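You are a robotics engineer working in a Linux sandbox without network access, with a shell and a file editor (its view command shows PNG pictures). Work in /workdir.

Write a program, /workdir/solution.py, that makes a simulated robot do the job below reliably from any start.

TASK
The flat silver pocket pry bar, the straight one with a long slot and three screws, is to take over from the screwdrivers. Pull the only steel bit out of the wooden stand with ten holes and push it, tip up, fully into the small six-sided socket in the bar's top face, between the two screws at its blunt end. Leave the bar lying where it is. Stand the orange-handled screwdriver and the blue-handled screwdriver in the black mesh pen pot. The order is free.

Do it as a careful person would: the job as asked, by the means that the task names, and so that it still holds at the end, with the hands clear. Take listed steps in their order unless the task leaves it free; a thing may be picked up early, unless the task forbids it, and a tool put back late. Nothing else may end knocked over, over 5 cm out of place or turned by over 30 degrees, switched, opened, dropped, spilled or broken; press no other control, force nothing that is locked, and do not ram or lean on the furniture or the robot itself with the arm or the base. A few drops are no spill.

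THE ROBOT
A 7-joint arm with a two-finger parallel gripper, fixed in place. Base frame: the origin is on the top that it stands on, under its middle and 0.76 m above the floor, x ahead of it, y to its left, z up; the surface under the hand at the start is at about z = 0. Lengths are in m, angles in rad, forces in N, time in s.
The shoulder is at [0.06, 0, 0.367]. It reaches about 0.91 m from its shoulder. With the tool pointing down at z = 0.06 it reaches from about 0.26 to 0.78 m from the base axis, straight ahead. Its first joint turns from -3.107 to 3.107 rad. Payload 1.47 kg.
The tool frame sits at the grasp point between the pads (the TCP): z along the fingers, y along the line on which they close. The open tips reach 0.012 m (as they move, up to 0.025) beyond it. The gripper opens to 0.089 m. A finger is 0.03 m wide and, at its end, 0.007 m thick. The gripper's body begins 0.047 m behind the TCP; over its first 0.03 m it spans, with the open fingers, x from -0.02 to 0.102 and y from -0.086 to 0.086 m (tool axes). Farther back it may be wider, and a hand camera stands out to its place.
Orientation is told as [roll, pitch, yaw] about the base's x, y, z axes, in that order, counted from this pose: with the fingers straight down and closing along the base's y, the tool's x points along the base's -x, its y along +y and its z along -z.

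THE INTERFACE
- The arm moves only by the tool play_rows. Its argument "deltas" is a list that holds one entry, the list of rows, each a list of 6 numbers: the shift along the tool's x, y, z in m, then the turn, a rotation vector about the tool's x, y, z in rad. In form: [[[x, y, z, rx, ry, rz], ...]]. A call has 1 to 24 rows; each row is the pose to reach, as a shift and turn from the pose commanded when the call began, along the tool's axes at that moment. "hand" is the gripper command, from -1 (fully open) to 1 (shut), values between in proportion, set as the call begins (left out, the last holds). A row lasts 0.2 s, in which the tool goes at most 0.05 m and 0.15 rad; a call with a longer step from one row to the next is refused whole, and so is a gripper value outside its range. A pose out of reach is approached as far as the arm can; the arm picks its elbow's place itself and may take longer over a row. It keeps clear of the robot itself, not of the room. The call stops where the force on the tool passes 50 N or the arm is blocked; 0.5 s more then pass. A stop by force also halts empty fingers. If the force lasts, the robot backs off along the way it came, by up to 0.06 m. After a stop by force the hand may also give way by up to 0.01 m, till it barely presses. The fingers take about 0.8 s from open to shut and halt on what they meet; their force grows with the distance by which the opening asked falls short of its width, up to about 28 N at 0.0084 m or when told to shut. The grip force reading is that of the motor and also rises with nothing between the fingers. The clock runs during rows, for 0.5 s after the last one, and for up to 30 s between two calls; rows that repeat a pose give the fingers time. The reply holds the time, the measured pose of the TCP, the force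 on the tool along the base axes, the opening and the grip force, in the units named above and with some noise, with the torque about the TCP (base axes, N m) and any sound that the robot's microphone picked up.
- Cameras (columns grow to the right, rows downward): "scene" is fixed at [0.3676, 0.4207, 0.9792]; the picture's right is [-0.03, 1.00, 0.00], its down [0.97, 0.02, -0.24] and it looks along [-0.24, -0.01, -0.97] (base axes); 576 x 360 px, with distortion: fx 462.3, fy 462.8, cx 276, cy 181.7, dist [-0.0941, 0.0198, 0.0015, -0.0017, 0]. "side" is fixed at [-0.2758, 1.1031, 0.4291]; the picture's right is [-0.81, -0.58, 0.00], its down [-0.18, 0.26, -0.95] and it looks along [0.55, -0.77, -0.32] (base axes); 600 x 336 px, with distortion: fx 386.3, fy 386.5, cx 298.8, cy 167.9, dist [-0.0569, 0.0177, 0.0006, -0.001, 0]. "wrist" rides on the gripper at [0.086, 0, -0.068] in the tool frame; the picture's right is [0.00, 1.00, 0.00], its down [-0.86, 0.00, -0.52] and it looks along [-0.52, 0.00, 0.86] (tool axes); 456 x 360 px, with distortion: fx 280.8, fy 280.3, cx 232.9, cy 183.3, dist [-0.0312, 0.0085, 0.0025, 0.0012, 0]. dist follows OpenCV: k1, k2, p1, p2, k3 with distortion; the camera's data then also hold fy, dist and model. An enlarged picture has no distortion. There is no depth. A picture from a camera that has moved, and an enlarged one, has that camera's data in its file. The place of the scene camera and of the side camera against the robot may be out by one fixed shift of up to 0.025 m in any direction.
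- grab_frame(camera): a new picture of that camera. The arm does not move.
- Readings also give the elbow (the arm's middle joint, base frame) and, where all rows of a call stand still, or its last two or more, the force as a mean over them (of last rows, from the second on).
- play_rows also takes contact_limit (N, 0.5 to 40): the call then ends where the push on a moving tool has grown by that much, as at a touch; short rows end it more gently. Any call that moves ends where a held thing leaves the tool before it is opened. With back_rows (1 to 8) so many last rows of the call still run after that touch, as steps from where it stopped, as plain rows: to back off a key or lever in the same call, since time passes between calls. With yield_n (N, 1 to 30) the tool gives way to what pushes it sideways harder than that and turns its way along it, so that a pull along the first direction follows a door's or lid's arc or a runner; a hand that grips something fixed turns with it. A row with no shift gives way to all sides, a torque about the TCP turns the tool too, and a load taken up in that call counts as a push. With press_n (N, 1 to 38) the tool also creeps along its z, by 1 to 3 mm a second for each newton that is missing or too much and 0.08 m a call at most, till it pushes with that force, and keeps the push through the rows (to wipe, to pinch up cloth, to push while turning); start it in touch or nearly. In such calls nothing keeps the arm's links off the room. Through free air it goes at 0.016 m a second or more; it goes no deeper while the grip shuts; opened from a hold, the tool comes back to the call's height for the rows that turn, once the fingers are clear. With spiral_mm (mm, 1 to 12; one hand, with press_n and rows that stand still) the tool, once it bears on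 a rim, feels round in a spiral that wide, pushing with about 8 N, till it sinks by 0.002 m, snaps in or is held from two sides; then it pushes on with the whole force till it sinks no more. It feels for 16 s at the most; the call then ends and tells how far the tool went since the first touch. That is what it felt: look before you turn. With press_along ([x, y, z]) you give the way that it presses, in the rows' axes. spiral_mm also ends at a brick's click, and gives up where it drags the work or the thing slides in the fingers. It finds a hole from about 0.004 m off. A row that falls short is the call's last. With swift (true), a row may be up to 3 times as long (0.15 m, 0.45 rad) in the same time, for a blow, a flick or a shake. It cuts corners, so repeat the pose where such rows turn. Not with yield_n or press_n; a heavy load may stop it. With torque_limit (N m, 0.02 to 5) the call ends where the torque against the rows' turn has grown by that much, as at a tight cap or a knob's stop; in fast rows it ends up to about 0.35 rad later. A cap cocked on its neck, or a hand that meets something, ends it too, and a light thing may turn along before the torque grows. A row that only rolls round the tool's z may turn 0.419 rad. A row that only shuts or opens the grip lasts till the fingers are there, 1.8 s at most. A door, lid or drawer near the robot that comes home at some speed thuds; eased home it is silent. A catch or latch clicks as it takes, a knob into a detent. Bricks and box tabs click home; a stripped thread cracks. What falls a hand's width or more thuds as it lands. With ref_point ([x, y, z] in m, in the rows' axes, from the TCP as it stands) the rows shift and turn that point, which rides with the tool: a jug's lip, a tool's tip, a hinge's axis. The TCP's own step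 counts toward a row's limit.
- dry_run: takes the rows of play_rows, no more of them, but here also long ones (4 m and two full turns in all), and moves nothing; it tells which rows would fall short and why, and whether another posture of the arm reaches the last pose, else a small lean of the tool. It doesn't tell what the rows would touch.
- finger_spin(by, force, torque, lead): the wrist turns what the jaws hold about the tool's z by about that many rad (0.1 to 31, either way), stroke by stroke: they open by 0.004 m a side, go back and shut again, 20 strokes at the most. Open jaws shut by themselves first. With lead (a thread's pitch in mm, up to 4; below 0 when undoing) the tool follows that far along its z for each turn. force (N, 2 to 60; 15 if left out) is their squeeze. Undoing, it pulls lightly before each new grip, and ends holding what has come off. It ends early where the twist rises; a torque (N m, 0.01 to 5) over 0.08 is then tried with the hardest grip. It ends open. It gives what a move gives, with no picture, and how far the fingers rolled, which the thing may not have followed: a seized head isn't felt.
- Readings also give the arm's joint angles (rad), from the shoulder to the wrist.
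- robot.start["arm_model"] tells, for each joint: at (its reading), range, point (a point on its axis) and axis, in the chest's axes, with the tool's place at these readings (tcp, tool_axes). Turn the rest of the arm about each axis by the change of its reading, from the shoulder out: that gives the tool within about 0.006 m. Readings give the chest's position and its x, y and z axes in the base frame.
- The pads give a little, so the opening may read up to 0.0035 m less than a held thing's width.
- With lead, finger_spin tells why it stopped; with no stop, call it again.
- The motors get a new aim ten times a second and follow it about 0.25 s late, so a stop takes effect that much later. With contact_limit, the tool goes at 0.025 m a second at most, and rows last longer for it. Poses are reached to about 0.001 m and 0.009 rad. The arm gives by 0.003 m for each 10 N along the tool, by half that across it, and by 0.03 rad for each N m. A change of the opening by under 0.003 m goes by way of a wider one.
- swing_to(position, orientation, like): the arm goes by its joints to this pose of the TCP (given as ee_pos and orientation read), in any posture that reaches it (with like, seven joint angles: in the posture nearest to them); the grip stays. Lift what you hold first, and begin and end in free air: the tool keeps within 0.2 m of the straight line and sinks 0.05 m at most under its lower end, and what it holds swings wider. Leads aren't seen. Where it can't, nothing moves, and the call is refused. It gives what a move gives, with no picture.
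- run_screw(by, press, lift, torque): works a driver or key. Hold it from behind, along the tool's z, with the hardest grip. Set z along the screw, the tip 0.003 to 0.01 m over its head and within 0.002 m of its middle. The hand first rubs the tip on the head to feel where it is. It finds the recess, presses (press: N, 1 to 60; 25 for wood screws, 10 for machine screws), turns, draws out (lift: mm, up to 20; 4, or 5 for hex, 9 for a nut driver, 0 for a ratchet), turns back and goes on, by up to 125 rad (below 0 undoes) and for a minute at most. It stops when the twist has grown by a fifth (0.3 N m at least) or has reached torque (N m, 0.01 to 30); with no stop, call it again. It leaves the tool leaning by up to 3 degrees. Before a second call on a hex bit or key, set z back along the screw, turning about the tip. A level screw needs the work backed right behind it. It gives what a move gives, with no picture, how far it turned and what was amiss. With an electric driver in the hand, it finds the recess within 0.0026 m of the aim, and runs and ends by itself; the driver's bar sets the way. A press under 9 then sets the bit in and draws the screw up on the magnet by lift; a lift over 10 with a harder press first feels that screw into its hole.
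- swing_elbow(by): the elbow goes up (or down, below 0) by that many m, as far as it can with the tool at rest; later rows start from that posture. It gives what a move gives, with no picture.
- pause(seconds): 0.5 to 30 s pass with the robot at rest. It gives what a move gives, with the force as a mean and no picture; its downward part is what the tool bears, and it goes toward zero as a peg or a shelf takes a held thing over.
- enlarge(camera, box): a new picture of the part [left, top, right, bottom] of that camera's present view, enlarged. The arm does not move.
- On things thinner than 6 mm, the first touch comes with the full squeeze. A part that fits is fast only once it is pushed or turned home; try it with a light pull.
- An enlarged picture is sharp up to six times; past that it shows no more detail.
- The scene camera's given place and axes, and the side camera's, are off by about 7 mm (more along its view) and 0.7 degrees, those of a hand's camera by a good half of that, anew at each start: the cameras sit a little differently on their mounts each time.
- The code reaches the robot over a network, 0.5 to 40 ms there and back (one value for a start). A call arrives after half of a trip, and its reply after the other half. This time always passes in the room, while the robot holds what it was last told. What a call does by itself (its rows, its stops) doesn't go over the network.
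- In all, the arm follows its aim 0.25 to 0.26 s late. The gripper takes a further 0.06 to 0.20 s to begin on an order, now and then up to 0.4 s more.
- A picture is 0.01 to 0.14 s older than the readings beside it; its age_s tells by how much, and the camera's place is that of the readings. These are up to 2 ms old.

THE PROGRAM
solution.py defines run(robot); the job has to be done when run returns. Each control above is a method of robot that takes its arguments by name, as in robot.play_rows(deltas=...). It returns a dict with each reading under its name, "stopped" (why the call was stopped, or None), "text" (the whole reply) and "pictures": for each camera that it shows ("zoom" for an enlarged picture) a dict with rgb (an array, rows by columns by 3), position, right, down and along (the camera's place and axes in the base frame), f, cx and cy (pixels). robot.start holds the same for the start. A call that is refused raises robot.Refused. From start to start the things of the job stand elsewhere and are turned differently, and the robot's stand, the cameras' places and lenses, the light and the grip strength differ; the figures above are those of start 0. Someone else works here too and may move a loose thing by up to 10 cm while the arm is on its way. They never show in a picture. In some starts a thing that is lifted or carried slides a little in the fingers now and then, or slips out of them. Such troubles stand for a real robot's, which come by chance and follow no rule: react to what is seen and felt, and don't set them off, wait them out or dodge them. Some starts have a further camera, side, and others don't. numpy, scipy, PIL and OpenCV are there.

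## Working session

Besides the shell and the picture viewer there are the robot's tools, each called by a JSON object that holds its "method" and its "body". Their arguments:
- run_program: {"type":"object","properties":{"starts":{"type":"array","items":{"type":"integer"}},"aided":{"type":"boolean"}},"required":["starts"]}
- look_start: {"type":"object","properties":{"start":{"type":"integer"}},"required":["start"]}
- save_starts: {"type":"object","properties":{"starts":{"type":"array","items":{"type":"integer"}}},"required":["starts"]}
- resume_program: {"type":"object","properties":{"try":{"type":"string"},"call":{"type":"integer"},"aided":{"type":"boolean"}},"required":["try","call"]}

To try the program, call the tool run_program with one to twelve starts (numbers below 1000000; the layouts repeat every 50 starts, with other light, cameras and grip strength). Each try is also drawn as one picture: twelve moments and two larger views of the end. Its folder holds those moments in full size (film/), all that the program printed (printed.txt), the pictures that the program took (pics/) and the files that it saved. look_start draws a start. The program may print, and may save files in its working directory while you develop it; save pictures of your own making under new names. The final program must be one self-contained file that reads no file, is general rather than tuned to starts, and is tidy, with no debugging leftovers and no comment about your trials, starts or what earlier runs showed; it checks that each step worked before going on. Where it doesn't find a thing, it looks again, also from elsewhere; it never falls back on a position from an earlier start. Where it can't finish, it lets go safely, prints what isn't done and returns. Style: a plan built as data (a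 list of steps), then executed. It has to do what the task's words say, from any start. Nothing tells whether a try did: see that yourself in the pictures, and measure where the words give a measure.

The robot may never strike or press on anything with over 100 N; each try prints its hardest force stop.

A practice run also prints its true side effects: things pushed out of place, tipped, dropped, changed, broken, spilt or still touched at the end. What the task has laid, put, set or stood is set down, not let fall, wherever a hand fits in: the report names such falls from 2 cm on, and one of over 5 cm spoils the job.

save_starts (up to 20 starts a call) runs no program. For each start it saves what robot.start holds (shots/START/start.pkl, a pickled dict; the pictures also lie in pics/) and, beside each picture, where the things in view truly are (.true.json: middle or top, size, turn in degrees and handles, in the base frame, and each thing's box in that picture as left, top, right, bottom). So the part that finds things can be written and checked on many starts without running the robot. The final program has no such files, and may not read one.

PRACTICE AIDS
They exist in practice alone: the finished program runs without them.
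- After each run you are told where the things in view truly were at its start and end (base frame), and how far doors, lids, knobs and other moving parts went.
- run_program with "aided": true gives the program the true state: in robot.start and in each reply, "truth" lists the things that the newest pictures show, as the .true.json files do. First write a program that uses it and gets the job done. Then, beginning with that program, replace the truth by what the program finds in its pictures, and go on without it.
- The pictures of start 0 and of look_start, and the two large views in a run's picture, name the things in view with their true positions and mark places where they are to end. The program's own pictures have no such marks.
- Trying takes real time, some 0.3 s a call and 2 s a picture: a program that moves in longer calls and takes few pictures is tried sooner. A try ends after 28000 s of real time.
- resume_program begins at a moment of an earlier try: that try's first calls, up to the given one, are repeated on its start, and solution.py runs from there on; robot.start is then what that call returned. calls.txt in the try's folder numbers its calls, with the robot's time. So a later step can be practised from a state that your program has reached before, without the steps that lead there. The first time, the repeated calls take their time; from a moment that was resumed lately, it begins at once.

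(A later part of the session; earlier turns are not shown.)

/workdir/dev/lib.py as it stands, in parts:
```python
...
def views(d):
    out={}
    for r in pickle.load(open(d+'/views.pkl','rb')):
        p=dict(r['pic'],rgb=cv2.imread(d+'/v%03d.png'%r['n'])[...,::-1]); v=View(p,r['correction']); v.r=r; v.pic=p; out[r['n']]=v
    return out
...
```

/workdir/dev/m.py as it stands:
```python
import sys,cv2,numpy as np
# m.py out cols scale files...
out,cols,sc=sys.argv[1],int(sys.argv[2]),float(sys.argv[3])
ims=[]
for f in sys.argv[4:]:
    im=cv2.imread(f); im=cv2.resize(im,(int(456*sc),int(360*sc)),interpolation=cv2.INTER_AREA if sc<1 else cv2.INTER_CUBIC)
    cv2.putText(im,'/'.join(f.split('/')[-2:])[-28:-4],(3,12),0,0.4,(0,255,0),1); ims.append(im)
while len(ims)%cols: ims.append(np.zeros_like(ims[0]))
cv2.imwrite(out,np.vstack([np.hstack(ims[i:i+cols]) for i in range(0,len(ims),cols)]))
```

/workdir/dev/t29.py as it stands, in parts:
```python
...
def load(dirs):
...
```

```bash
cd /workdir; cat > dev/t31.py <<'E'
import pickle,sys,glob,numpy as np
for d in sorted(glob.glob('runs/'+sys.argv[1]+'*')):
    V=pickle.load(open(d+'/views.pkl','rb')); last={}
    print('==',d)
    for v in V:
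        for t in v['truth'] or []:
            n=t['name']; c=np.array(t.get('centre',[0,0,0])); y=t.get('yaw',0)
            if n in ('size fifteen star bit',): continue
            if n in last and (np.linalg.norm(c-last[n][0])>0.004 or abs((y-last[n][1]+90)%180-90)>4) and (len(sys.argv)>2 or 'screwdriver' not in n):
                print('  #%d-%d'%(last[n][2],v['n']),n,last[n][0],last[n][1],'->',c,y)
            last[n]=(c,y,v['n'])
E
python dev/t31.py 034_start29 all; python dev/t31.py 034; python dev/t31.py 033
```

```text
== runs/034_start29
  #31-32 cross screwdriver [0.294 0.752 0.011] 33.0 -> [0.288 0.685 0.011] 24.0
  #37-38 cross screwdriver [0.288 0.685 0.011] 24.0 -> [0.447 0.306 0.204] -29.0
  #34-38 torch [0.545 0.47  0.022] -86.0 -> [0.543 0.437 0.022] -70.0
  #36-38 coin [0.57  0.655 0.001] -90.0 -> [0.56  0.615 0.001] -90.0
  #39-40 cross screwdriver [0.447 0.306 0.204] -29.0 -> [0.357 0.356 0.077] -27.0
  #48-48 coin [0.56  0.615 0.001] -90.0 -> [0.57  0.655 0.001] -90.0
  #48-49 flat screwdriver [0.31  0.526 0.011] 164.0 -> [0.322 0.442 0.205] 124.0
  #50-51 flat screwdriver [0.322 0.442 0.205] 123.0 -> [0.376 0.343 0.079] 114.0
  #48-53 coin [0.57  0.655 0.001] -90.0 -> [0.56  0.615 0.001] -90.0
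== runs/034_start20
  #35-35 coin [0.772 0.098 0.001] -135.0 -> [0.807 0.119 0.001] -135.0
  #35-36 coin [0.807 0.119 0.001] -135.0 -> [0.772 0.098 0.001] -135.0
  #36-36 coin [0.772 0.098 0.001] -135.0 -> [0.807 0.119 0.001] -135.0
  #36-37 coin [0.807 0.119 0.001] -135.0 -> [0.772 0.098 0.001] -135.0
  #37-37 coin [0.772 0.098 0.001] -135.0 -> [0.807 0.119 0.001] -135.0
  #37-61 coin [0.807 0.119 0.001] -135.0 -> [0.772 0.098 0.001] -135.0
  #66-66 coin [0.772 0.098 0.001] -135.0 -> [0.807 0.119 0.001] -135.0
  #66-67 coin [0.807 0.119 0.001] -135.0 -> [0.772 0.098 0.001] -135.0
  #68-68 coin [0.772 0.098 0.001] -135.0 -> [0.807 0.119 0.001] -135.0
  #68-69 coin [0.807 0.119 0.001] -135.0 -> [0.772 0.098 0.001] -135.0
  #69-69 coin [0.772 0.098 0.001] -135.0 -> [0.807 0.119 0.001] -135.0
  #69-70 coin [0.807 0.119 0.001] -135.0 -> [0.772 0.098 0.001] -135.0
  #70-70 coin [0.772 0.098 0.001] -135.0 -> [0.807 0.119 0.001] -135.0
  #70-71 coin [0.807 0.119 0.001] -135.0 -> [0.772 0.098 0.001] -135.0
  #71-71 coin [0.772 0.098 0.001] -135.0 -> [0.807 0.119 0.001] -135.0
  #71-84 coin [0.807 0.119 0.001] -135.0 -> [0.772 0.098 0.001] -135.0
  #84-84 coin [0.772 0.098 0.001] -135.0 -> [0.807 0.119 0.001] -135.0
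  #84-93 coin [0.807 0.119 0.001] -135.0 -> [0.772 0.098 0.001] -135.0
  #93-93 coin [0.772 0.098 0.001] -135.0 -> [0.807 0.119 0.001] -135.0
  #93-94 coin [0.807 0.119 0.001] -135.0 -> [0.772 0.098 0.001] -135.0
  #94-94 coin [0.772 0.098 0.001] -135.0 -> [0.807 0.119 0.001] -135.0
  #94-95 coin [0.807 0.119 0.001] -135.0 -> [0.772 0.098 0.001] -135.0
  #95-95 coin [0.772 0.098 0.001] -135.0 -> [0.807 0.119 0.001] -135.0
  #95-96 coin [0.807 0.119 0.001] -135.0 -> [0.772 0.098 0.001] -135.0
  #96-96 coin [0.772 0.098 0.001] -135.0 -> [0.807 0.119 0.001] -135.0
  #96-97 coin [0.807 0.119 0.001] -135.0 -> [0.772 0.098 0.001] -135.0
  #97-97 coin [0.772 0.098 0.001] -135.0 -> [0.807 0.119 0.001] -135.0
  #119-119 coin [0.807 0.119 0.001] -135.0 -> [0.772 0.098 0.001] -135.0
  #120-120 coin [0.772 0.098 0.001] -135.0 -> [0.807 0.119 0.001] -135.0
  #120-121 coin [0.807 0.119 0.001] -135.0 -> [0.772 0.098 0.001] -135.0
  #122-124 coin [0.772 0.098 0.001] -135.0 -> [0.807 0.119 0.001] -135.0
  #124-124 coin [0.807 0.119 0.001] -135.0 -> [0.772 0.098 0.001] -135.0
  #125-125 coin [0.772 0.098 0.001] -135.0 -> [0.807 0.119 0.001] -135.0
  #125-126 coin [0.807 0.119 0.001] -135.0 -> [0.772 0.098 0.001] -135.0
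  #127-128 coin [0.772 0.098 0.001] -135.0 -> [0.807 0.119 0.001] -135.0
  #131-131 coin [0.807 0.119 0.001] -135.0 -> [0.772 0.098 0.001] -135.0
  #131-132 coin [0.772 0.098 0.001] -135.0 -> [0.807 0.119 0.001] -135.0
  #132-132 coin [0.807 0.119 0.001] -135.0 -> [0.772 0.098 0.001] -135.0
  #133-133 coin [0.772 0.098 0.001] -135.0 -> [0.807 0.119 0.001] -135.0
  #133-136 coin [0.807 0.119 0.001] -135.0 -> [0.772 0.098 0.001] -135.0
  #141-141 coin [0.772 0.098 0.001] -135.0 -> [0.807 0.119 0.001] -135.0
  #141-142 coin [0.807 0.119 0.001] -135.0 -> [0.772 0.098 0.001] -135.0
  #142-142 coin [0.772 0.098 0.001] -135.0 -> [0.807 0.119 0.001] -135.0
  #142-143 coin [0.807 0.119 0.001] -135.0 -> [0.772 0.098 0.001] -135.0
  #146-146 coin [0.772 0.098 0.001] -135.0 -> [0.807 0.119 0.001] -135.0
  #146-147 coin [0.807 0.119 0.001] -135.0 -> [0.772 0.098 0.001] -135.0
  #147-147 coin [0.772 0.098 0.001] -135.0 -> [0.807 0.119 0.001] -135.0
  #147-148 coin [0.807 0.119 0.001] -135.0 -> [0.772 0.098 0.001] -135.0
  #148-154 coin [0.772 0.098 0.001] -135.0 -> [0.807 0.119 0.001] -135.0
  #154-154 coin [0.807 0.119 0.001] -135.0 -> [0.772 0.098 0.001] -135.0
  #154-155 coin [0.772 0.098 0.001] -135.0 -> [0.807 0.119 0.001] -135.0
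  #155-155 coin [0.807 0.119 0.001] -135.0 -> [0.772 0.098 0.001] -135.0
  #155-156 coin [0.772 0.098 0.001] -135.0 -> [0.807 0.119 0.001] -135.0
  #156-156 coin [0.807 0.119 0.001] -135.0 -> [0.772 0.098 0.001] -135.0
  #157-157 coin [0.772 0.098 0.001] -135.0 -> [0.807 0.119 0.001] -135.0
  #157-158 coin [0.807 0.119 0.001] -135.0 -> [0.772 0.098 0.001] -135.0
  #158-158 coin [0.772 0.098 0.001] -135.0 -> [0.807 0.119 0.001] -135.0
  #158-159 coin [0.807 0.119 0.001] -135.0 -> [0.772 0.098 0.001] -135.0
  #159-159 coin [0.772 0.098 0.001] -135.0 -> [0.807 0.119 0.001] -135.0
  #159-166 coin [0.807 0.119 0.001] -135.0 -> [0.772 0.098 0.001] -135.0
  #166-166 coin [0.772 0.098 0.001] -135.0 -> [0.807 0.119 0.001] -135.0
  #166-167 coin [0.807 0.119 0.001] -135.0 -> [0.772 0.098 0.001] -135.0
  #167-167 coin [0.772 0.098 0.001] -135.0 -> [0.807 0.119 0.001] -135.0
  #167-168 coin [0.807 0.119 0.001] -135.0 -> [0.772 0.098 0.001] -135.0
== runs/034_start25
  #1-1 coin [0.508 0.565 0.001] -90.0 -> [0.518 0.605 0.001] -90.0
  #1-2 coin [0.518 0.605 0.001] -90.0 -> [0.508 0.565 0.001] -90.0
  #2-2 coin [0.508 0.565 0.001] -90.0 -> [0.518 0.605 0.001] -90.0
  #2-3 coin [0.518 0.605 0.001] -90.0 -> [0.508 0.565 0.001] -90.0
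  #3-3 coin [0.508 0.565 0.001] -90.0 -> [0.518 0.605 0.001] -90.0
  #3-4 coin [0.518 0.605 0.001] -90.0 -> [0.508 0.565 0.001] -90.0
  #4-4 coin [0.508 0.565 0.001] -90.0 -> [0.518 0.605 0.001] -90.0
  #4-5 coin [0.518 0.605 0.001] -90.0 -> [0.508 0.565 0.001] -90.0
  #5-5 coin [0.508 0.565 0.001] -90.0 -> [0.518 0.605 0.001] -90.0
  #5-6 coin [0.518 0.605 0.001] -90.0 -> [0.508 0.565 0.001] -90.0
  #6-6 coin [0.508 0.565 0.001] -90.0 -> [0.518 0.605 0.001] -90.0
  #6-27 coin [0.518 0.605 0.001] -90.0 -> [0.508 0.565 0.001] -90.0
  #27-30 coin [0.508 0.565 0.001] -90.0 -> [0.518 0.605 0.001] -90.0
  #30-30 coin [0.518 0.605 0.001] -90.0 -> [0.508 0.565 0.001] -90.0
  #30-31 coin [0.508 0.565 0.001] -90.0 -> [0.518 0.605 0.001] -90.0
  #31-31 coin [0.518 0.605 0.001] -90.0 -> [0.508 0.565 0.001] -90.0
  #31-34 coin [0.508 0.565 0.001] -90.0 -> [0.518 0.605 0.001] -90.0
  #34-34 coin [0.518 0.605 0.001] -90.0 -> [0.508 0.565 0.001] -90.0
  #34-35 coin [0.508 0.565 0.001] -90.0 -> [0.518 0.605 0.001] -90.0
  #35-35 coin [0.518 0.605 0.001] -90.0 -> [0.508 0.565 0.001] -90.0
  #39-39 coin [0.508 0.565 0.001] -90.0 -> [0.518 0.605 0.001] -90.0
  #39-40 coin [0.518 0.605 0.001] -90.0 -> [0.508 0.565 0.001] -90.0
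  #40-40 coin [0.508 0.565 0.001] -90.0 -> [0.518 0.605 0.001] -90.0
  #40-47 coin [0.518 0.605 0.001] -90.0 -> [0.508 0.565 0.001] -90.0
  #48-48 coin [0.508 0.565 0.001] -90.0 -> [0.518 0.605 0.001] -90.0
  #48-50 coin [0.518 0.605 0.001] -90.0 -> [0.508 0.565 0.001] -90.0
  #50-50 coin [0.508 0.565 0.001] -90.0 -> [0.518 0.605 0.001] -90.0
  #50-51 coin [0.518 0.605 0.001] -90.0 -> [0.508 0.565 0.001] -90.0
  #51-51 coin [0.508 0.565 0.001] -90.0 -> [0.518 0.605 0.001] -90.0
  #51-60 coin [0.518 0.605 0.001] -90.0 -> [0.508 0.565 0.001] -90.0
== runs/034_start26
  #24-25 cross bit [0.215 0.476 0.006] -92.0 -> [0.219 0.476 0.006] -89.0
  #18-25 tip-end screw [0.214 0.451 0.007] -92.0 -> [0.219 0.451 0.007] -89.0
  #39-39 coin [0.6   0.555 0.001] -90.0 -> [0.59  0.515 0.001] -90.0
  #49-49 coin [0.59  0.515 0.001] -90.0 -> [0.6   0.555 0.001] -90.0
  #49-50 coin [0.6   0.555 0.001] -90.0 -> [0.59  0.515 0.001] -90.0
  #50-50 coin [0.59  0.515 0.001] -90.0 -> [0.6   0.555 0.001] -90.0
== runs/034_start27
  #18-25 cross bit [0.336 0.476 0.006] -92.0 -> [0.34  0.477 0.006] -90.0
  #18-25 tip-end screw [0.335 0.451 0.007] -92.0 -> [0.34  0.452 0.007] -90.0
  #27-27 coin [0.711 0.515 0.001] -90.0 -> [0.721 0.555 0.001] -90.0
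  #43-43 coin [0.721 0.555 0.001] -90.0 -> [0.711 0.515 0.001] -90.0
  #43-44 coin [0.711 0.515 0.001] -90.0 -> [0.721 0.555 0.001] -90.0
  #44-44 coin [0.721 0.555 0.001] -90.0 -> [0.711 0.515 0.001] -90.0
  #44-47 coin [0.711 0.515 0.001] -90.0 -> [0.721 0.555 0.001] -90.0
  #47-47 coin [0.721 0.555 0.001] -90.0 -> [0.711 0.515 0.001] -90.0
  #47-48 coin [0.711 0.515 0.001] -90.0 -> [0.721 0.555 0.001] -90.0
  #48-48 coin [0.721 0.555 0.001] -90.0 -> [0.711 0.515 0.001] -90.0
  #52-52 coin [0.711 0.515 0.001] -90.0 -> [0.721 0.555 0.001] -90.0
  #52-55 coin [0.721 0.555 0.001] -90.0 -> [0.711 0.515 0.001] -90.0
  #55-55 coin [0.711 0.515 0.001] -90.0 -> [0.721 0.555 0.001] -90.0
  #55-62 coin [0.721 0.555 0.001] -90.0 -> [0.711 0.515 0.001] -90.0
  #62-62 coin [0.711 0.515 0.001] -90.0 -> [0.721 0.555 0.001] -90.0
  #62-63 coin [0.721 0.555 0.001] -90.0 -> [0.711 0.515 0.001] -90.0
  #63-63 coin [0.711 0.515 0.001] -90.0 -> [0.721 0.555 0.001] -90.0
  #63-64 coin [0.721 0.555 0.001] -90.0 -> [0.711 0.515 0.001] -90.0
  #64-64 coin [0.711 0.515 0.001] -90.0 -> [0.721 0.555 0.001] -90.0
  #64-65 coin [0.721 0.555 0.001] -90.0 -> [0.711 0.515 0.001] -90.0
  #65-65 coin [0.711 0.515 0.001] -90.0 -> [0.721 0.555 0.001] -90.0
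  #65-66 coin [0.721 0.555 0.001] -90.0 -> [0.711 0.515 0.001] -90.0
  #66-66 coin [0.711 0.515 0.001] -90.0 -> [0.721 0.555 0.001] -90.0
  #66-75 coin [0.721 0.555 0.001] -90.0 -> [0.711 0.515 0.001] -90.0
  #75-75 coin [0.711 0.515 0.001] -90.0 -> [0.721 0.555 0.001] -90.0
== runs/034_start28
  #12-13 pen pot [0.136 0.377 0.049] 23.0 -> [0.146 0.282 0.049] 21.0
  #24-25 cross bit [0.136 0.526 0.006] -92.0 -> [0.132 0.527 0.006] -95.0
  #17-25 tip-end screw [0.135 0.501 0.007] -92.0 -> [0.13  0.502 0.007] -95.0
  #31-31 coin [0.512 0.565 0.001] -90.0 -> [0.522 0.605 0.001] -90.0
  #31-35 coin [0.522 0.605 0.001] -90.0 -> [0.512 0.565 0.001] -90.0
  #36-36 coin [0.512 0.565 0.001] -90.0 -> [0.522 0.605 0.001] -90.0
  #45-45 coin [0.522 0.605 0.001] -90.0 -> [0.512 0.565 0.001] -90.0
  #45-46 coin [0.512 0.565 0.001] -90.0 -> [0.522 0.605 0.001] -90.0
  #46-46 coin [0.522 0.605 0.001] -90.0 -> [0.512 0.565 0.001] -90.0
  #47-47 coin [0.512 0.565 0.001] -90.0 -> [0.522 0.605 0.001] -90.0
== runs/034_start29
  #34-38 torch [0.545 0.47  0.022] -86.0 -> [0.543 0.437 0.022] -70.0
  #36-38 coin [0.57  0.655 0.001] -90.0 -> [0.56  0.615 0.001] -90.0
  #48-48 coin [0.56  0.615 0.001] -90.0 -> [0.57  0.655 0.001] -90.0
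  #48-53 coin [0.57  0.655 0.001] -90.0 -> [0.56  0.615 0.001] -90.0
== runs/034_start31
  #13-14 pen pot [0.177 0.404 0.049] 99.0 -> [0.142 0.343 0.049] 98.0
  #28-28 coin [0.554 0.565 0.001] -90.0 -> [0.564 0.605 0.001] -90.0
  #31-31 coin [0.564 0.605 0.001] -90.0 -> [0.554 0.565 0.001] -90.0
  #31-32 coin [0.554 0.565 0.001] -90.0 -> [0.564 0.605 0.001] -90.0
  #32-32 coin [0.564 0.605 0.001] -90.0 -> [0.554 0.565 0.001] -90.0
  #33-33 coin [0.554 0.565 0.001] -90.0 -> [0.564 0.605 0.001] -90.0
  #33-36 coin [0.564 0.605 0.001] -90.0 -> [0.554 0.565 0.001] -90.0
  #36-36 coin [0.554 0.565 0.001] -90.0 -> [0.564 0.605 0.001] -90.0
  #36-37 coin [0.564 0.605 0.001] -90.0 -> [0.554 0.565 0.001] -90.0
  #37-37 coin [0.554 0.565 0.001] -90.0 -> [0.564 0.605 0.001] -90.0
  #37-38 coin [0.564 0.605 0.001] -90.0 -> [0.554 0.565 0.001] -90.0
  #38-38 coin [0.554 0.565 0.001] -90.0 -> [0.564 0.605 0.001] -90.0
  #38-47 coin [0.564 0.605 0.001] -90.0 -> [0.554 0.565 0.001] -90.0
  #47-47 coin [0.554 0.565 0.001] -90.0 -> [0.564 0.605 0.001] -90.0
  #47-48 coin [0.564 0.605 0.001] -90.0 -> [0.554 0.565 0.001] -90.0
  #48-48 coin [0.554 0.565 0.001] -90.0 -> [0.564 0.605 0.001] -90.0
  #48-58 coin [0.564 0.605 0.001] -90.0 -> [0.554 0.565 0.001] -90.0
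  #58-58 coin [0.554 0.565 0.001] -90.0 -> [0.564 0.605 0.001] -90.0
== runs/034_start33
  #31-34 coin [0.618 0.605 0.001] -90.0 -> [0.608 0.565 0.001] -90.0
  #34-34 coin [0.608 0.565 0.001] -90.0 -> [0.618 0.605 0.001] -90.0
  #38-38 coin [0.618 0.605 0.001] -90.0 -> [0.608 0.565 0.001] -90.0
  #38-39 coin [0.608 0.565 0.001] -90.0 -> [0.618 0.605 0.001] -90.0
  #39-39 coin [0.618 0.605 0.001] -90.0 -> [0.608 0.565 0.001] -90.0
  #42-42 coin [0.608 0.565 0.001] -90.0 -> [0.618 0.605 0.001] -90.0
  #42-43 coin [0.618 0.605 0.001] -90.0 -> [0.608 0.565 0.001] -90.0
  #53-53 coin [0.608 0.565 0.001] -90.0 -> [0.618 0.605 0.001] -90.0
  #53-54 coin [0.618 0.605 0.001] -90.0 -> [0.608 0.565 0.001] -90.0
== runs/033_start20
  #46-47 bit stand [0.305 0.331 0.01 ] -135.0 -> [0.304 0.335 0.01 ] -136.0
  #59-59 coin [0.772 0.098 0.001] -135.0 -> [0.807 0.119 0.001] -135.0
  #59-60 coin [0.807 0.119 0.001] -135.0 -> [0.772 0.098 0.001] -135.0
  #60-60 coin [0.772 0.098 0.001] -135.0 -> [0.807 0.119 0.001] -135.0
  #60-61 coin [0.807 0.119 0.001] -135.0 -> [0.772 0.098 0.001] -135.0
  #61-61 coin [0.772 0.098 0.001] -135.0 -> [0.807 0.119 0.001] -135.0
  #66-66 coin [0.807 0.119 0.001] -135.0 -> [0.772 0.098 0.001] -135.0
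  #66-67 coin [0.772 0.098 0.001] -135.0 -> [0.807 0.119 0.001] -135.0
  #67-67 coin [0.807 0.119 0.001] -135.0 -> [0.772 0.098 0.001] -135.0
  #69-69 coin [0.772 0.098 0.001] -135.0 -> [0.807 0.119 0.001] -135.0
  #69-70 coin [0.807 0.119 0.001] -135.0 -> [0.772 0.098 0.001] -135.0
  #70-70 coin [0.772 0.098 0.001] -135.0 -> [0.807 0.119 0.001] -135.0
  #70-71 coin [0.807 0.119 0.001] -135.0 -> [0.772 0.098 0.001] -135.0
  #71-71 coin [0.772 0.098 0.001] -135.0 -> [0.807 0.119 0.001] -135.0
  #71-76 coin [0.807 0.119 0.001] -135.0 -> [0.772 0.098 0.001] -135.0
  #106-107 coin [0.772 0.098 0.001] -135.0 -> [0.807 0.119 0.001] -135.0
  #107-107 coin [0.807 0.119 0.001] -135.0 -> [0.772 0.098 0.001] -135.0
  #107-108 coin [0.772 0.098 0.001] -135.0 -> [0.807 0.119 0.001] -135.0
  #108-108 coin [0.807 0.119 0.001] -135.0 -> [0.772 0.098 0.001] -135.0
  #108-109 coin [0.772 0.098 0.001] -135.0 -> [0.807 0.119 0.001] -135.0
  #109-109 coin [0.807 0.119 0.001] -135.0 -> [0.772 0.098 0.001] -135.0
  #109-110 coin [0.772 0.098 0.001] -135.0 -> [0.807 0.119 0.001] -135.0
  #110-110 coin [0.807 0.119 0.001] -135.0 -> [0.772 0.098 0.001] -135.0
  #110-111 coin [0.772 0.098 0.001] -135.0 -> [0.807 0.119 0.001] -135.0
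  #111-111 coin [0.807 0.119 0.001] -135.0 -> [0.772 0.098 0.001] -135.0
  #111-112 coin [0.772 0.098 0.001] -135.0 -> [0.807 0.119 0.001] -135.0
  #112-112 coin [0.807 0.119 0.001] -135.0 -> [0.772 0.098 0.001] -135.0
  #112-123 coin [0.772 0.098 0.001] -135.0 -> [0.807 0.119 0.001] -135.0
  #123-123 coin [0.807 0.119 0.001] -135.0 -> [0.772 0.098 0.001] -135.0
  #123-124 coin [0.772 0.098 0.001] -135.0 -> [0.807 0.119 0.001] -135.0
  #124-124 coin [0.807 0.119 0.001] -135.0 -> [0.772 0.098 0.001] -135.0
  #124-125 coin [0.772 0.098 0.001] -135.0 -> [0.807 0.119 0.001] -135.0
  #125-125 coin [0.807 0.119 0.001] -135.0 -> [0.772 0.098 0.001] -135.0
  #125-126 coin [0.772 0.098 0.001] -135.0 -> [0.807 0.119 0.001] -135.0
< truncated lines 220-540 >
... [0.772 0.098 0.001] -135.0
  #533-533 coin [0.772 0.098 0.001] -135.0 -> [0.807 0.119 0.001] -135.0
  #533-534 coin [0.807 0.119 0.001] -135.0 -> [0.772 0.098 0.001] -135.0
  #534-534 coin [0.772 0.098 0.001] -135.0 -> [0.807 0.119 0.001] -135.0
  #534-535 coin [0.807 0.119 0.001] -135.0 -> [0.772 0.098 0.001] -135.0
  #535-535 coin [0.772 0.098 0.001] -135.0 -> [0.807 0.119 0.001] -135.0
  #535-536 coin [0.807 0.119 0.001] -135.0 -> [0.772 0.098 0.001] -135.0
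  #536-536 coin [0.772 0.098 0.001] -135.0 -> [0.807 0.119 0.001] -135.0
  #536-537 coin [0.807 0.119 0.001] -135.0 -> [0.772 0.098 0.001] -135.0
  #537-537 coin [0.772 0.098 0.001] -135.0 -> [0.807 0.119 0.001] -135.0
  #537-538 coin [0.807 0.119 0.001] -135.0 -> [0.772 0.098 0.001] -135.0
  #538-538 coin [0.772 0.098 0.001] -135.0 -> [0.807 0.119 0.001] -135.0
  #538-539 coin [0.807 0.119 0.001] -135.0 -> [0.772 0.098 0.001] -135.0
  #539-539 coin [0.772 0.098 0.001] -135.0 -> [0.807 0.119 0.001] -135.0
  #539-540 coin [0.807 0.119 0.001] -135.0 -> [0.772 0.098 0.001] -135.0
  #540-540 coin [0.772 0.098 0.001] -135.0 -> [0.807 0.119 0.001] -135.0
  #540-541 coin [0.807 0.119 0.001] -135.0 -> [0.772 0.098 0.001] -135.0
  #541-541 coin [0.772 0.098 0.001] -135.0 -> [0.807 0.119 0.001] -135.0
  #541-542 coin [0.807 0.119 0.001] -135.0 -> [0.772 0.098 0.001] -135.0
  #542-542 coin [0.772 0.098 0.001] -135.0 -> [0.807 0.119 0.001] -135.0
  #542-543 coin [0.807 0.119 0.001] -135.0 -> [0.772 0.098 0.001] -135.0
  #543-543 coin [0.772 0.098 0.001] -135.0 -> [0.807 0.119 0.001] -135.0
  #543-544 coin [0.807 0.119 0.001] -135.0 -> [0.772 0.098 0.001] -135.0
  #544-544 coin [0.772 0.098 0.001] -135.0 -> [0.807 0.119 0.001] -135.0
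  #544-545 coin [0.807 0.119 0.001] -135.0 -> [0.772 0.098 0.001] -135.0
  #545-545 coin [0.772 0.098 0.001] -135.0 -> [0.807 0.119 0.001] -135.0
  #545-546 coin [0.807 0.119 0.001] -135.0 -> [0.772 0.098 0.001] -135.0
  #546-546 coin [0.772 0.098 0.001] -135.0 -> [0.807 0.119 0.001] -135.0
  #546-547 coin [0.807 0.119 0.001] -135.0 -> [0.772 0.098 0.001] -135.0
  #547-547 coin [0.772 0.098 0.001] -135.0 -> [0.807 0.119 0.001] -135.0
  #547-548 coin [0.807 0.119 0.001] -135.0 -> [0.772 0.098 0.001] -135.0
  #551-551 coin [0.772 0.098 0.001] -135.0 -> [0.807 0.119 0.001] -135.0
  #551-552 coin [0.807 0.119 0.001] -135.0 -> [0.772 0.098 0.001] -135.0
  #555-555 coin [0.772 0.098 0.001] -135.0 -> [0.807 0.119 0.001] -135.0
  #555-556 coin [0.807 0.119 0.001] -135.0 -> [0.772 0.098 0.001] -135.0
  #556-556 coin [0.772 0.098 0.001] -135.0 -> [0.807 0.119 0.001] -135.0
  #556-560 coin [0.807 0.119 0.001] -135.0 -> [0.772 0.098 0.001] -135.0
  #560-560 coin [0.772 0.098 0.001] -135.0 -> [0.807 0.119 0.001] -135.0
  #560-561 coin [0.807 0.119 0.001] -135.0 -> [0.772 0.098 0.001] -135.0
  #561-561 coin [0.772 0.098 0.001] -135.0 -> [0.807 0.119 0.001] -135.0
== runs/033_start21
  #30-39 tip-end screw [0.132 0.501 0.007] -92.0 -> [0.128 0.502 0.007] -94.0
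  #44-44 coin [0.509 0.565 0.001] -90.0 -> [0.519 0.605 0.001] -90.0
  #44-45 coin [0.519 0.605 0.001] -90.0 -> [0.509 0.565 0.001] -90.0
  #45-45 coin [0.509 0.565 0.001] -90.0 -> [0.519 0.605 0.001] -90.0
  #46-46 coin [0.519 0.605 0.001] -90.0 -> [0.509 0.565 0.001] -90.0
  #46-49 coin [0.509 0.565 0.001] -90.0 -> [0.519 0.605 0.001] -90.0
  #49-49 coin [0.519 0.605 0.001] -90.0 -> [0.509 0.565 0.001] -90.0
  #49-50 coin [0.509 0.565 0.001] -90.0 -> [0.519 0.605 0.001] -90.0
  #50-50 coin [0.519 0.605 0.001] -90.0 -> [0.509 0.565 0.001] -90.0
  #50-51 coin [0.509 0.565 0.001] -90.0 -> [0.519 0.605 0.001] -90.0
  #51-51 coin [0.519 0.605 0.001] -90.0 -> [0.509 0.565 0.001] -90.0
  #51-52 coin [0.509 0.565 0.001] -90.0 -> [0.519 0.605 0.001] -90.0
  #52-52 coin [0.519 0.605 0.001] -90.0 -> [0.509 0.565 0.001] -90.0
  #53-53 coin [0.509 0.565 0.001] -90.0 -> [0.519 0.605 0.001] -90.0
  #53-54 coin [0.519 0.605 0.001] -90.0 -> [0.509 0.565 0.001] -90.0
  #54-54 coin [0.509 0.565 0.001] -90.0 -> [0.519 0.605 0.001] -90.0
  #54-55 coin [0.519 0.605 0.001] -90.0 -> [0.509 0.565 0.001] -90.0
  #55-55 coin [0.509 0.565 0.001] -90.0 -> [0.519 0.605 0.001] -90.0
  #55-63 coin [0.519 0.605 0.001] -90.0 -> [0.509 0.565 0.001] -90.0
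  #64-64 coin [0.509 0.565 0.001] -90.0 -> [0.519 0.605 0.001] -90.0
  #64-68 coin [0.519 0.605 0.001] -90.0 -> [0.509 0.565 0.001] -90.0
  #70-70 coin [0.509 0.565 0.001] -90.0 -> [0.519 0.605 0.001] -90.0
== runs/033_start22
  #23-24 pry bar side socket [0 0 0] -92.0 -> [0 0 0] -86.0
  #23-24 pry bar cover plate [0.126 0.512 0.008] -92.0 -> [0.129 0.513 0.008] -86.0
  #23-24 notch screw [0.127 0.536 0.007] -92.0 -> [0.128 0.538 0.007] -86.0
  #23-24 flat bit [0.126 0.511 0.006] -92.0 -> [0.129 0.512 0.006] -86.0
  #23-24 pocket pry bar [0.125 0.5   0.004] -92.0 -> [0.13  0.501 0.004] -86.0
  #23-24 cross bit [0.124 0.476 0.006] -92.0 -> [0.132 0.477 0.006] -86.0
  #23-24 socket-end screw [0.127 0.561 0.007] -92.0 -> [0.125 0.562 0.007] -86.0
  #16-24 tip-end screw [0.123 0.451 0.007] -92.0 -> [0.133 0.452 0.007] -86.0
  #29-29 coin [0.509 0.555 0.001] -90.0 -> [0.499 0.515 0.001] -90.0
  #29-30 coin [0.499 0.515 0.001] -90.0 -> [0.509 0.555 0.001] -90.0
  #30-30 coin [0.509 0.555 0.001] -90.0 -> [0.499 0.515 0.001] -90.0
  #30-31 coin [0.499 0.515 0.001] -90.0 -> [0.509 0.555 0.001] -90.0
  #31-31 coin [0.509 0.555 0.001] -90.0 -> [0.499 0.515 0.001] -90.0
  #42-42 coin [0.499 0.515 0.001] -90.0 -> [0.509 0.555 0.001] -90.0
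  #42-44 coin [0.509 0.555 0.001] -90.0 -> [0.499 0.515 0.001] -90.0
  #44-44 coin [0.499 0.515 0.001] -90.0 -> [0.509 0.555 0.001] -90.0
  #44-45 coin [0.509 0.555 0.001] -90.0 -> [0.499 0.515 0.001] -90.0
  #45-45 coin [0.499 0.515 0.001] -90.0 -> [0.509 0.555 0.001] -90.0
  #45-46 coin [0.509 0.555 0.001] -90.0 -> [0.499 0.515 0.001] -90.0
== runs/033_start23
  #28-28 coin [0.633 0.615 0.001] -90.0 -> [0.643 0.655 0.001] -90.0
  #28-29 coin [0.643 0.655 0.001] -90.0 -> [0.633 0.615 0.001] -90.0
  #29-29 coin [0.633 0.615 0.001] -90.0 -> [0.643 0.655 0.001] -90.0
  #29-30 coin [0.643 0.655 0.001] -90.0 -> [0.633 0.615 0.001] -90.0
  #30-30 coin [0.633 0.615 0.001] -90.0 -> [0.643 0.655 0.001] -90.0
  #30-34 coin [0.643 0.655 0.001] -90.0 -> [0.633 0.615 0.001] -90.0
  #46-46 coin [0.633 0.615 0.001] -90.0 -> [0.643 0.655 0.001] -90.0
  #46-47 coin [0.643 0.655 0.001] -90.0 -> [0.633 0.615 0.001] -90.0
  #47-47 coin [0.633 0.615 0.001] -90.0 -> [0.643 0.655 0.001] -90.0
  #47-52 coin [0.643 0.655 0.001] -90.0 -> [0.633 0.615 0.001] -90.0
== runs/033_start24
  #1-1 coin [-0.078  0.385  0.001] 90.0 -> [-0.088  0.345  0.001] 90.0
  #1-2 coin [-0.088  0.345  0.001] 90.0 -> [-0.078  0.385  0.001] 90.0
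  #2-2 coin [-0.078  0.385  0.001] 90.0 -> [-0.088  0.345  0.001] 90.0
  #2-3 coin [-0.088  0.345  0.001] 90.0 -> [-0.078  0.385  0.001] 90.0
  #3-3 coin [-0.078  0.385  0.001] 90.0 -> [-0.088  0.345  0.001] 90.0
  #3-4 coin [-0.088  0.345  0.001] 90.0 -> [-0.078  0.385  0.001] 90.0
  #4-4 coin [-0.078  0.385  0.001] 90.0 -> [-0.088  0.345  0.001] 90.0
  #4-5 coin [-0.088  0.345  0.001] 90.0 -> [-0.078  0.385  0.001] 90.0
  #5-5 coin [-0.078  0.385  0.001] 90.0 -> [-0.088  0.345  0.001] 90.0
  #5-6 coin [-0.088  0.345  0.001] 90.0 -> [-0.078  0.385  0.001] 90.0
  #6-6 coin [-0.078  0.385  0.001] 90.0 -> [-0.088  0.345  0.001] 90.0
  #6-43 coin [-0.088  0.345  0.001] 90.0 -> [-0.078  0.385  0.001] 90.0
  #44-44 coin [-0.078  0.385  0.001] 90.0 -> [-0.088  0.345  0.001] 90.0
== runs/033_start30
  #25-30 coin [0.524 0.615 0.001] -90.0 -> [0.534 0.655 0.001] -90.0
  #30-30 coin [0.534 0.655 0.001] -90.0 -> [0.524 0.615 0.001] -90.0
  #32-32 coin [0.524 0.615 0.001] -90.0 -> [0.534 0.655 0.001] -90.0
  #32-33 coin [0.534 0.655 0.001] -90.0 -> [0.524 0.615 0.001] -90.0
  #33-33 coin [0.524 0.615 0.001] -90.0 -> [0.534 0.655 0.001] -90.0
  #42-42 coin [0.534 0.655 0.001] -90.0 -> [0.524 0.615 0.001] -90.0
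  #42-43 coin [0.524 0.615 0.001] -90.0 -> [0.534 0.655 0.001] -90.0
  #43-43 coin [0.534 0.655 0.001] -90.0 -> [0.524 0.615 0.001] -90.0
  #44-44 coin [0.524 0.615 0.001] -90.0 -> [0.534 0.655 0.001] -90.0
  #44-45 coin [0.534 0.655 0.001] -90.0 -> [0.524 0.615 0.001] -90.0
== runs/033_start33
  #38-38 coin [0.608 0.565 0.001] -90.0 -> [0.618 0.605 0.001] -90.0
  #38-43 coin [0.618 0.605 0.001] -90.0 -> [0.608 0.565 0.001] -90.0
  #121-127 coin [0.608 0.565 0.001] -90.0 -> [0.618 0.605 0.001] -90.0
  #127-131 coin [0.618 0.605 0.001] -90.0 -> [0.608 0.565 0.001] -90.0
  #131-131 coin [0.608 0.565 0.001] -90.0 -> [0.618 0.605 0.001] -90.0
  #131-136 coin [0.618 0.605 0.001] -90.0 -> [0.608 0.565 0.001] -90.0
  #136-136 coin [0.608 0.565 0.001] -90.0 -> [0.618 0.605 0.001] -90.0
  #136-137 coin [0.618 0.605 0.001] -90.0 -> [0.608 0.565 0.001] -90.0
  #143-148 coin [0.608 0.565 0.001] -90.0 -> [0.618 0.605 0.001] -90.0
  #148-148 coin [0.618 0.605 0.001] -90.0 -> [0.608 0.565 0.001] -90.0
  #148-149 coin [0.608 0.565 0.001] -90.0 -> [0.618 0.605 0.001] -90.0
  #149-149 coin [0.618 0.605 0.001] -90.0 -> [0.608 0.565 0.001] -90.0
  #150-150 coin [0.608 0.565 0.001] -90.0 -> [0.618 0.605 0.001] -90.0
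  #150-151 coin [0.618 0.605 0.001] -90.0 -> [0.608 0.565 0.001] -90.0
  #232-232 coin [0.608 0.565 0.001] -90.0 -> [0.618 0.605 0.001] -90.0
  #232-241 coin [0.618 0.605 0.001] -90.0 -> [0.608 0.565 0.001] -90.0
  #323-362 coin [0.608 0.565 0.001] -90.0 -> [0.618 0.605 0.001] -90.0
  #362-362 coin [0.618 0.605 0.001] -90.0 -> [0.608 0.565 0.001] -90.0
  #362-363 coin [0.608 0.565 0.001] -90.0 -> [0.618 0.605 0.001] -90.0
  #363-363 coin [0.618 0.605 0.001] -90.0 -> [0.608 0.565 0.001] -90.0
  #371-376 coin [0.608 0.565 0.001] -90.0 -> [0.618 0.605 0.001] -90.0
  #376-376 coin [0.618 0.605 0.001] -90.0 -> [0.608 0.565 0.001] -90.0
  #376-377 coin [0.608 0.565 0.001] -90.0 -> [0.618 0.605 0.001] -90.0
  #377-377 coin [0.618 0.605 0.001] -90.0 -> [0.608 0.565 0.001] -90.0
  #378-378 coin [0.608 0.565 0.001] -90.0 -> [0.618 0.605 0.001] -90.0
  #378-379 coin [0.618 0.605 0.001] -90.0 -> [0.608 0.565 0.001] -90.0
  #385-390 coin [0.608 0.565 0.001] -90.0 -> [0.618 0.605 0.001] -90.0
  #390-390 coin [0.618 0.605 0.001] -90.0 -> [0.608 0.565 0.001] -90.0
  #390-391 coin [0.608 0.565 0.001] -90.0 -> [0.618 0.605 0.001] -90.0
  #391-391 coin [0.618 0.605 0.001] -90.0 -> [0.608 0.565 0.001] -90.0
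  #425-425 coin [0.608 0.565 0.001] -90.0 -> [0.618 0.605 0.001] -90.0
  #425-426 coin [0.618 0.605 0.001] -90.0 -> [0.608 0.565 0.001] -90.0
== runs/033_start34
  #1-1 coin [ 0.378 -0.166  0.001] -45.0 -> [ 0.357 -0.131  0.001] -45.0
  #1-2 coin [ 0.357 -0.131  0.001] -45.0 -> [ 0.378 -0.166  0.001] -45.0
  #2-2 coin [ 0.378 -0.166  0.001] -45.0 -> [ 0.357 -0.131  0.001] -45.0
  #2-3 coin [ 0.357 -0.131  0.001] -45.0 -> [ 0.378 -0.166  0.001] -45.0
  #3-3 coin [ 0.378 -0.166  0.001] -45.0 -> [ 0.357 -0.131  0.001] -45.0
  #3-4 coin [ 0.357 -0.131  0.001] -45.0 -> [ 0.378 -0.166  0.001] -45.0
  #4-4 coin [ 0.378 -0.166  0.001] -45.0 -> [ 0.357 -0.131  0.001] -45.0
  #4-5 coin [ 0.357 -0.131  0.001] -45.0 -> [ 0.378 -0.166  0.001] -45.0
  #5-5 coin [ 0.378 -0.166  0.001] -45.0 -> [ 0.357 -0.131  0.001] -45.0
  #5-6 coin [ 0.357 -0.131  0.001] -45.0 -> [ 0.378 -0.166  0.001] -45.0
  #6-6 coin [ 0.378 -0.166  0.001] -45.0 -> [ 0.357 -0.131  0.001] -45.0
  #6-38 coin [ 0.357 -0.131  0.001] -45.0 -> [ 0.378 -0.166  0.001] -45.0
  #41-42 socket-end screw [ 0.083 -0.396  0.007] -47.0 -> [ 0.079 -0.397  0.007] -45.0
  #42-43 pry bar side socket [0 0 0] -45.0 -> [0 0 0] -39.0
  #42-43 pry bar cover plate [ 0.114 -0.432  0.008] -45.0 -> [ 0.123 -0.427  0.008] -39.0
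  #42-43 notch screw [ 0.097 -0.414  0.007] -45.0 -> [ 0.104 -0.411  0.007] -39.0
  #42-43 flat bit [ 0.115 -0.433  0.006] -45.0 -> [ 0.124 -0.428  0.006] -39.0
  #42-43 pocket pry bar [ 0.122 -0.441  0.004] -45.0 -> [ 0.132 -0.435  0.004] -39.0
  #42-43 cross bit [ 0.139 -0.457  0.006] -45.0 -> [ 0.151 -0.45   0.006] -39.0
  #42-43 socket-end screw [ 0.079 -0.397  0.007] -45.0 -> [ 0.084 -0.396  0.007] -39.0
  #40-43 tip-end screw [ 0.158 -0.477  0.007] -47.0 -> [ 0.17  -0.466  0.007] -39.0
  #50-50 coin [ 0.378 -0.166  0.001] -45.0 -> [ 0.357 -0.131  0.001] -45.0
  #56-56 coin [ 0.357 -0.131  0.001] -45.0 -> [ 0.378 -0.166  0.001] -45.0
  #57-57 coin [ 0.378 -0.166  0.001] -45.0 -> [ 0.357 -0.131  0.001] -45.0
  #57-62 coin [ 0.357 -0.131  0.001] -45.0 -> [ 0.378 -0.166  0.001] -45.0
  #62-62 coin [ 0.378 -0.166  0.001] -45.0 -> [ 0.357 -0.131  0.001] -45.0
  #62-77 coin [ 0.357 -0.131  0.001] -45.0 -> [ 0.378 -0.166  0.001] -45.0
  #77-77 coin [ 0.378 -0.166  0.001] -45.0 -> [ 0.357 -0.131  0.001] -45.0
  #77-78 coin [ 0.357 -0.131  0.001] -45.0 -> [ 0.378 -0.166  0.001] -45.0
  #78-78 coin [ 0.378 -0.166  0.001] -45.0 -> [ 0.357 -0.131  0.001] -45.0
  #78-79 coin [ 0.357 -0.131  0.001] -45.0 -> [ 0.378 -0.166  0.001] -45.0
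  #79-79 coin [ 0.378 -0.166  0.001] -45.0 -> [ 0.357 -0.131  0.001] -45.0
  #79-82 coin [ 0.357 -0.131  0.001] -45.0 -> [ 0.378 -0.166  0.001] -45.0
  #82-82 coin [ 0.378 -0.166  0.001] -45.0 -> [ 0.357 -0.131  0.001] -45.0
  #82-83 coin [ 0.357 -0.131  0.001] -45.0 -> [ 0.378 -0.166  0.001] -45.0
  #83-83 coin [ 0.378 -0.166  0.001] -45.0 -> [ 0.357 -0.131  0.001] -45.0
  #83-84 coin [ 0.357 -0.131  0.001] -45.0 -> [ 0.378 -0.166  0.001] -45.0
  #84-84 coin [ 0.378 -0.166  0.001] -45.0 -> [ 0.357 -0.131  0.001] -45.0
  #84-96 coin [ 0.357 -0.131  0.001] -45.0 -> [ 0.378 -0.166  0.001] -45.0
  #127-127 coin [ 0.378 -0.166  0.001] -45.0 -> [ 0.357 -0.131  0.001] -45.0
  #127-128 coin [ 0.357 -0.131  0.001] -45.0 -> [ 0.378 -0.166  0.001] -45.0
  #128-128 coin [ 0.378 -0.166  0.001] -45.0 -> [ 0.357 -0.131  0.001] -45.0
  #128-132 coin [ 0.357 -0.131  0.001] -45.0 -> [ 0.378 -0.166  0.001] -45.0
  #134-134 coin [ 0.378 -0.166  0.001] -45.0 -> [ 0.357 -0.131  0.001] -45.0
  #134-135 coin [ 0.357 -0.131  0.001] -45.0 -> [ 0.378 -0.166  0.001] -45.0
  #135-135 coin [ 0.378 -0.166  0.001] -45.0 -> [ 0.357 -0.131  0.001] -45.0
  #135-138 coin [ 0.357 -0.131  0.001] -45.0 -> [ 0.378 -0.166  0.001] -45.0
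  #139-139 coin [ 0.378 -0.166  0.001] -45.0 -> [ 0.357 -0.131  0.001] -45.0
== runs/033_start5
  #30-48 coin [-0.064  0.345  0.001] 90.0 -> [-0.054  0.385  0.001] 90.0
  #49-49 coin [-0.054  0.385  0.001] 90.0 -> [-0.064  0.345  0.001] 90.0
  #49-51 coin [-0.064  0.345  0.001] 90.0 -> [-0.054  0.385  0.001] 90.0
  #51-51 coin [-0.054  0.385  0.001] 90.0 -> [-0.064  0.345  0.001] 90.0
  #51-52 coin [-0.064  0.345  0.001] 90.0 -> [-0.054  0.385  0.001] 90.0
  #52-52 coin [-0.054  0.385  0.001] 90.0 -> [-0.064  0.345  0.001] 90.0
  #52-70 coin [-0.064  0.345  0.001] 90.0 -> [-0.054  0.385  0.001] 90.0
  #70-70 coin [-0.054  0.385  0.001] 90.0 -> [-0.064  0.345  0.001] 90.0
  #70-71 coin [-0.064  0.345  0.001] 90.0 -> [-0.054  0.385  0.001] 90.0
== runs/033_start6
  #32-32 coin [ 0.916 -0.024  0.001] -135.0 -> [ 0.952 -0.003  0.001] -135.0
  #32-43 coin [ 0.952 -0.003  0.001] -135.0 -> [ 0.916 -0.024  0.001] -135.0
```

```bash
cd /workdir; sed -i "s/if n in ('size fifteen star bit',): continue/if n in ('size fifteen star bit','coin') or 'screw' in n.split() or 'pry bar ' in n or n in ('cross bit','flat bit'): continue/" dev/t31.py; grep -E '^ *[0-9]+s #(3[2-9]) ' runs/034_start29/log.txt | cut -c1-160; cd runs/034_start29; python ../../dev/m.py /tmp/a.png 3 1 v034.png v035.png v036.png v037.png v038.png v001.png
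```

```text
 195s #32 S Horange wrist 32 r=0.006 p=0.0007 | 0.04 [297.0, 760.2, 11.5] 35.4
 195s #32 SNAG the orange is not where it was
 195s #32    pause {} t=143.2 [213.4, 703.5, 81.9] w=42.0 F [-0.01, 0.19, 0.21] 
 196s #32    play_rows {'hand': -0.21348314606741603} t=144.8 [213.4, 703.5, 81.9] w=53.7 F [-0.03, 0.1, -0.29] 
 197s #32    play_rows {} t=146.1 [199.5, 694.9, 107.0] w=53.7 F [0.1, -0.2, 0.4] 
 197s #32    play_rows {} t=147.4 [200.7, 693.1, 157.0] w=53.7 F [0.4, 0.0, 0.5] 
 198s #32    swing_to {} t=149.8 [361.3, 383.9, 304.1] w=53.7 F [-0.3, -0.5, -0.5] 
 199s #32    pause {} t=150.8 [360.3, 383.9, 303.9] w=53.7 F [-0.12, 0.13, 0.14] 
 201s #33 S stand wrist 33 r=0.04 p=0.0015 | 0.85 [65.3, 449.4, 19.0] 90.2 err [1.3, 0.4]
 201s #33 S pot wrist 33 r=0.04 p=0.0015 | 0.68 [365.9, 351.7, 98.0] 0.0 err [0.9, 1.7]
 203s #34 S pot wrist 34 r=0.018 p=0.001 | 0.59 [365.7, 351.7, 98.0] 0.0 err [0.7, 1.7]
 203s #34 S blue wrist 33 r=0.04 p=0.0015 | 0.64 [310.0, 527.0, 11.5] 164.2 err [0.0, 1.0]
 204s #34    swing_to {} t=154.8 [274.9, 720.4, 187.7] w=53.7 F [-0.7, -0.2, 0.5] 
 205s #34    pause {} t=155.9 [274.9, 720.3, 187.6] w=53.7 F [-0.17, 0.02, 0.01] 
 206s #35 S orange wrist 35 r=0.04 p=0.0015 | 0.34 [284.1, 692.7, 11.5] 20.7 err [-3.9, 7.7]
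 208s #36 S orange wrist 36 r=0.018 p=0.001 | 0.61 [286.3, 687.1, 11.5] 26.0 err [-1.7, 2.1]
 209s #36    play_rows {'hand': 0.05617977528089879} t=157.9 [274.9, 720.3, 187.6] w=42.1 F [0.09, 0.09, -0.12] 
 210s #36    swing_to {} t=160.1 [202.6, 646.3, 81.2] w=42.1 F [-0.5, -1.1, 0.2] 
 211s #36    pause {} t=161.2 [202.3, 646.5, 81.4] w=42.1 F [0.03, 0.18, 0.12] 
 213s #37 S Horange wrist 37 r=0.006 p=0.0007 | 0.76 [288.2, 684.9, 11.5] 23.8
 214s #37    play_rows {'contact_limit': 4.0} t=164.5 [231.6, 661.4, 31.3] w=42.1 F [0.1, 0.0, 0.4] 
 215s #37    play_rows {'hand': 1.0} t=166.0 [231.5, 661.3, 31.3] w=26.0 F [-0.03, -0.01, 0.24] 
 215s #37    play_rows {} t=167.2 [231.5, 661.3, 31.3] w=26.0 F [0.25, -0.01, 0.16] 
 216s #37    play_rows {} t=169.5 [230.2, 658.7, 75.8] w=26.0 F [-0.6, -0.3, -0.6] 
 219s #37    swing_to {} t=171.9 [431.7, 441.6, 129.2] w=26.0 F [0.4, 0.1, -0.4] 
 220s #37    swing_to {} t=173.5 [449.2, 304.7, 269.6] w=26.0 F [0.5, -0.1, -1.6] 
 221s #37    pause {} t=174.6 [449.2, 304.7, 269.3] w=26.0 F [-0.05, -0.36, -0.58] 
 223s #38 S RIM wrist 38 r=0.006 p=0.0007 | 0.58 [367.1, 350.9, 98.0] 0.0
 223s #38    pause {} t=175.7 [449.2, 304.7, 269.3] w=26.0 F [0.07, 0.36, -0.23] 
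 225s #39 S Horange wrist 39 r=0.006 p=0.0007 | 0.59 [448.8, 306.0, 205.4] -25.0
 226s #39    play_rows {} t=178.4 [339.1, 366.2, 270.6] w=26.0 F [-0.5, -0.4, -1.7] 
 229s #39    play_rows {'contact_limit': 3.0} t=183.3 [350.4, 359.5, 163.5] w=25.3 F [-0.4, 0.0, 0.4] 
 231s #39    play_rows {'contact_limit': 2.0} t=186.3 [350.6, 360.6, 152.8] w=25.3 F [0.3, 0.6, 0.2] stopped in row 12: the force on the tool changed by as much
 231s #39 RES floor [2.1, -0.6, 1.2] elev 49
 231s #39    play_rows {'hand': 0.05617977528089879} t=188.1 [350.6, 360.6, 152.8] w=42.2 F [0.15, 0.11, 0.19] 
 232s #39    play_rows {} t=190.2 [384.8, 339.9, 198.3] w=42.2 F [-0.7, 0.0, 0.1] 
 233s #39    swing_to {} t=192.2 [339.3, 330.1, 304.4] w=42.2 F [-0.2, -0.7, -0.4] 
 234s #39    pause {} t=193.3 [339.5, 330.3, 304.4] w=42.2 F [-0.19, -0.06, 0.11] 
```

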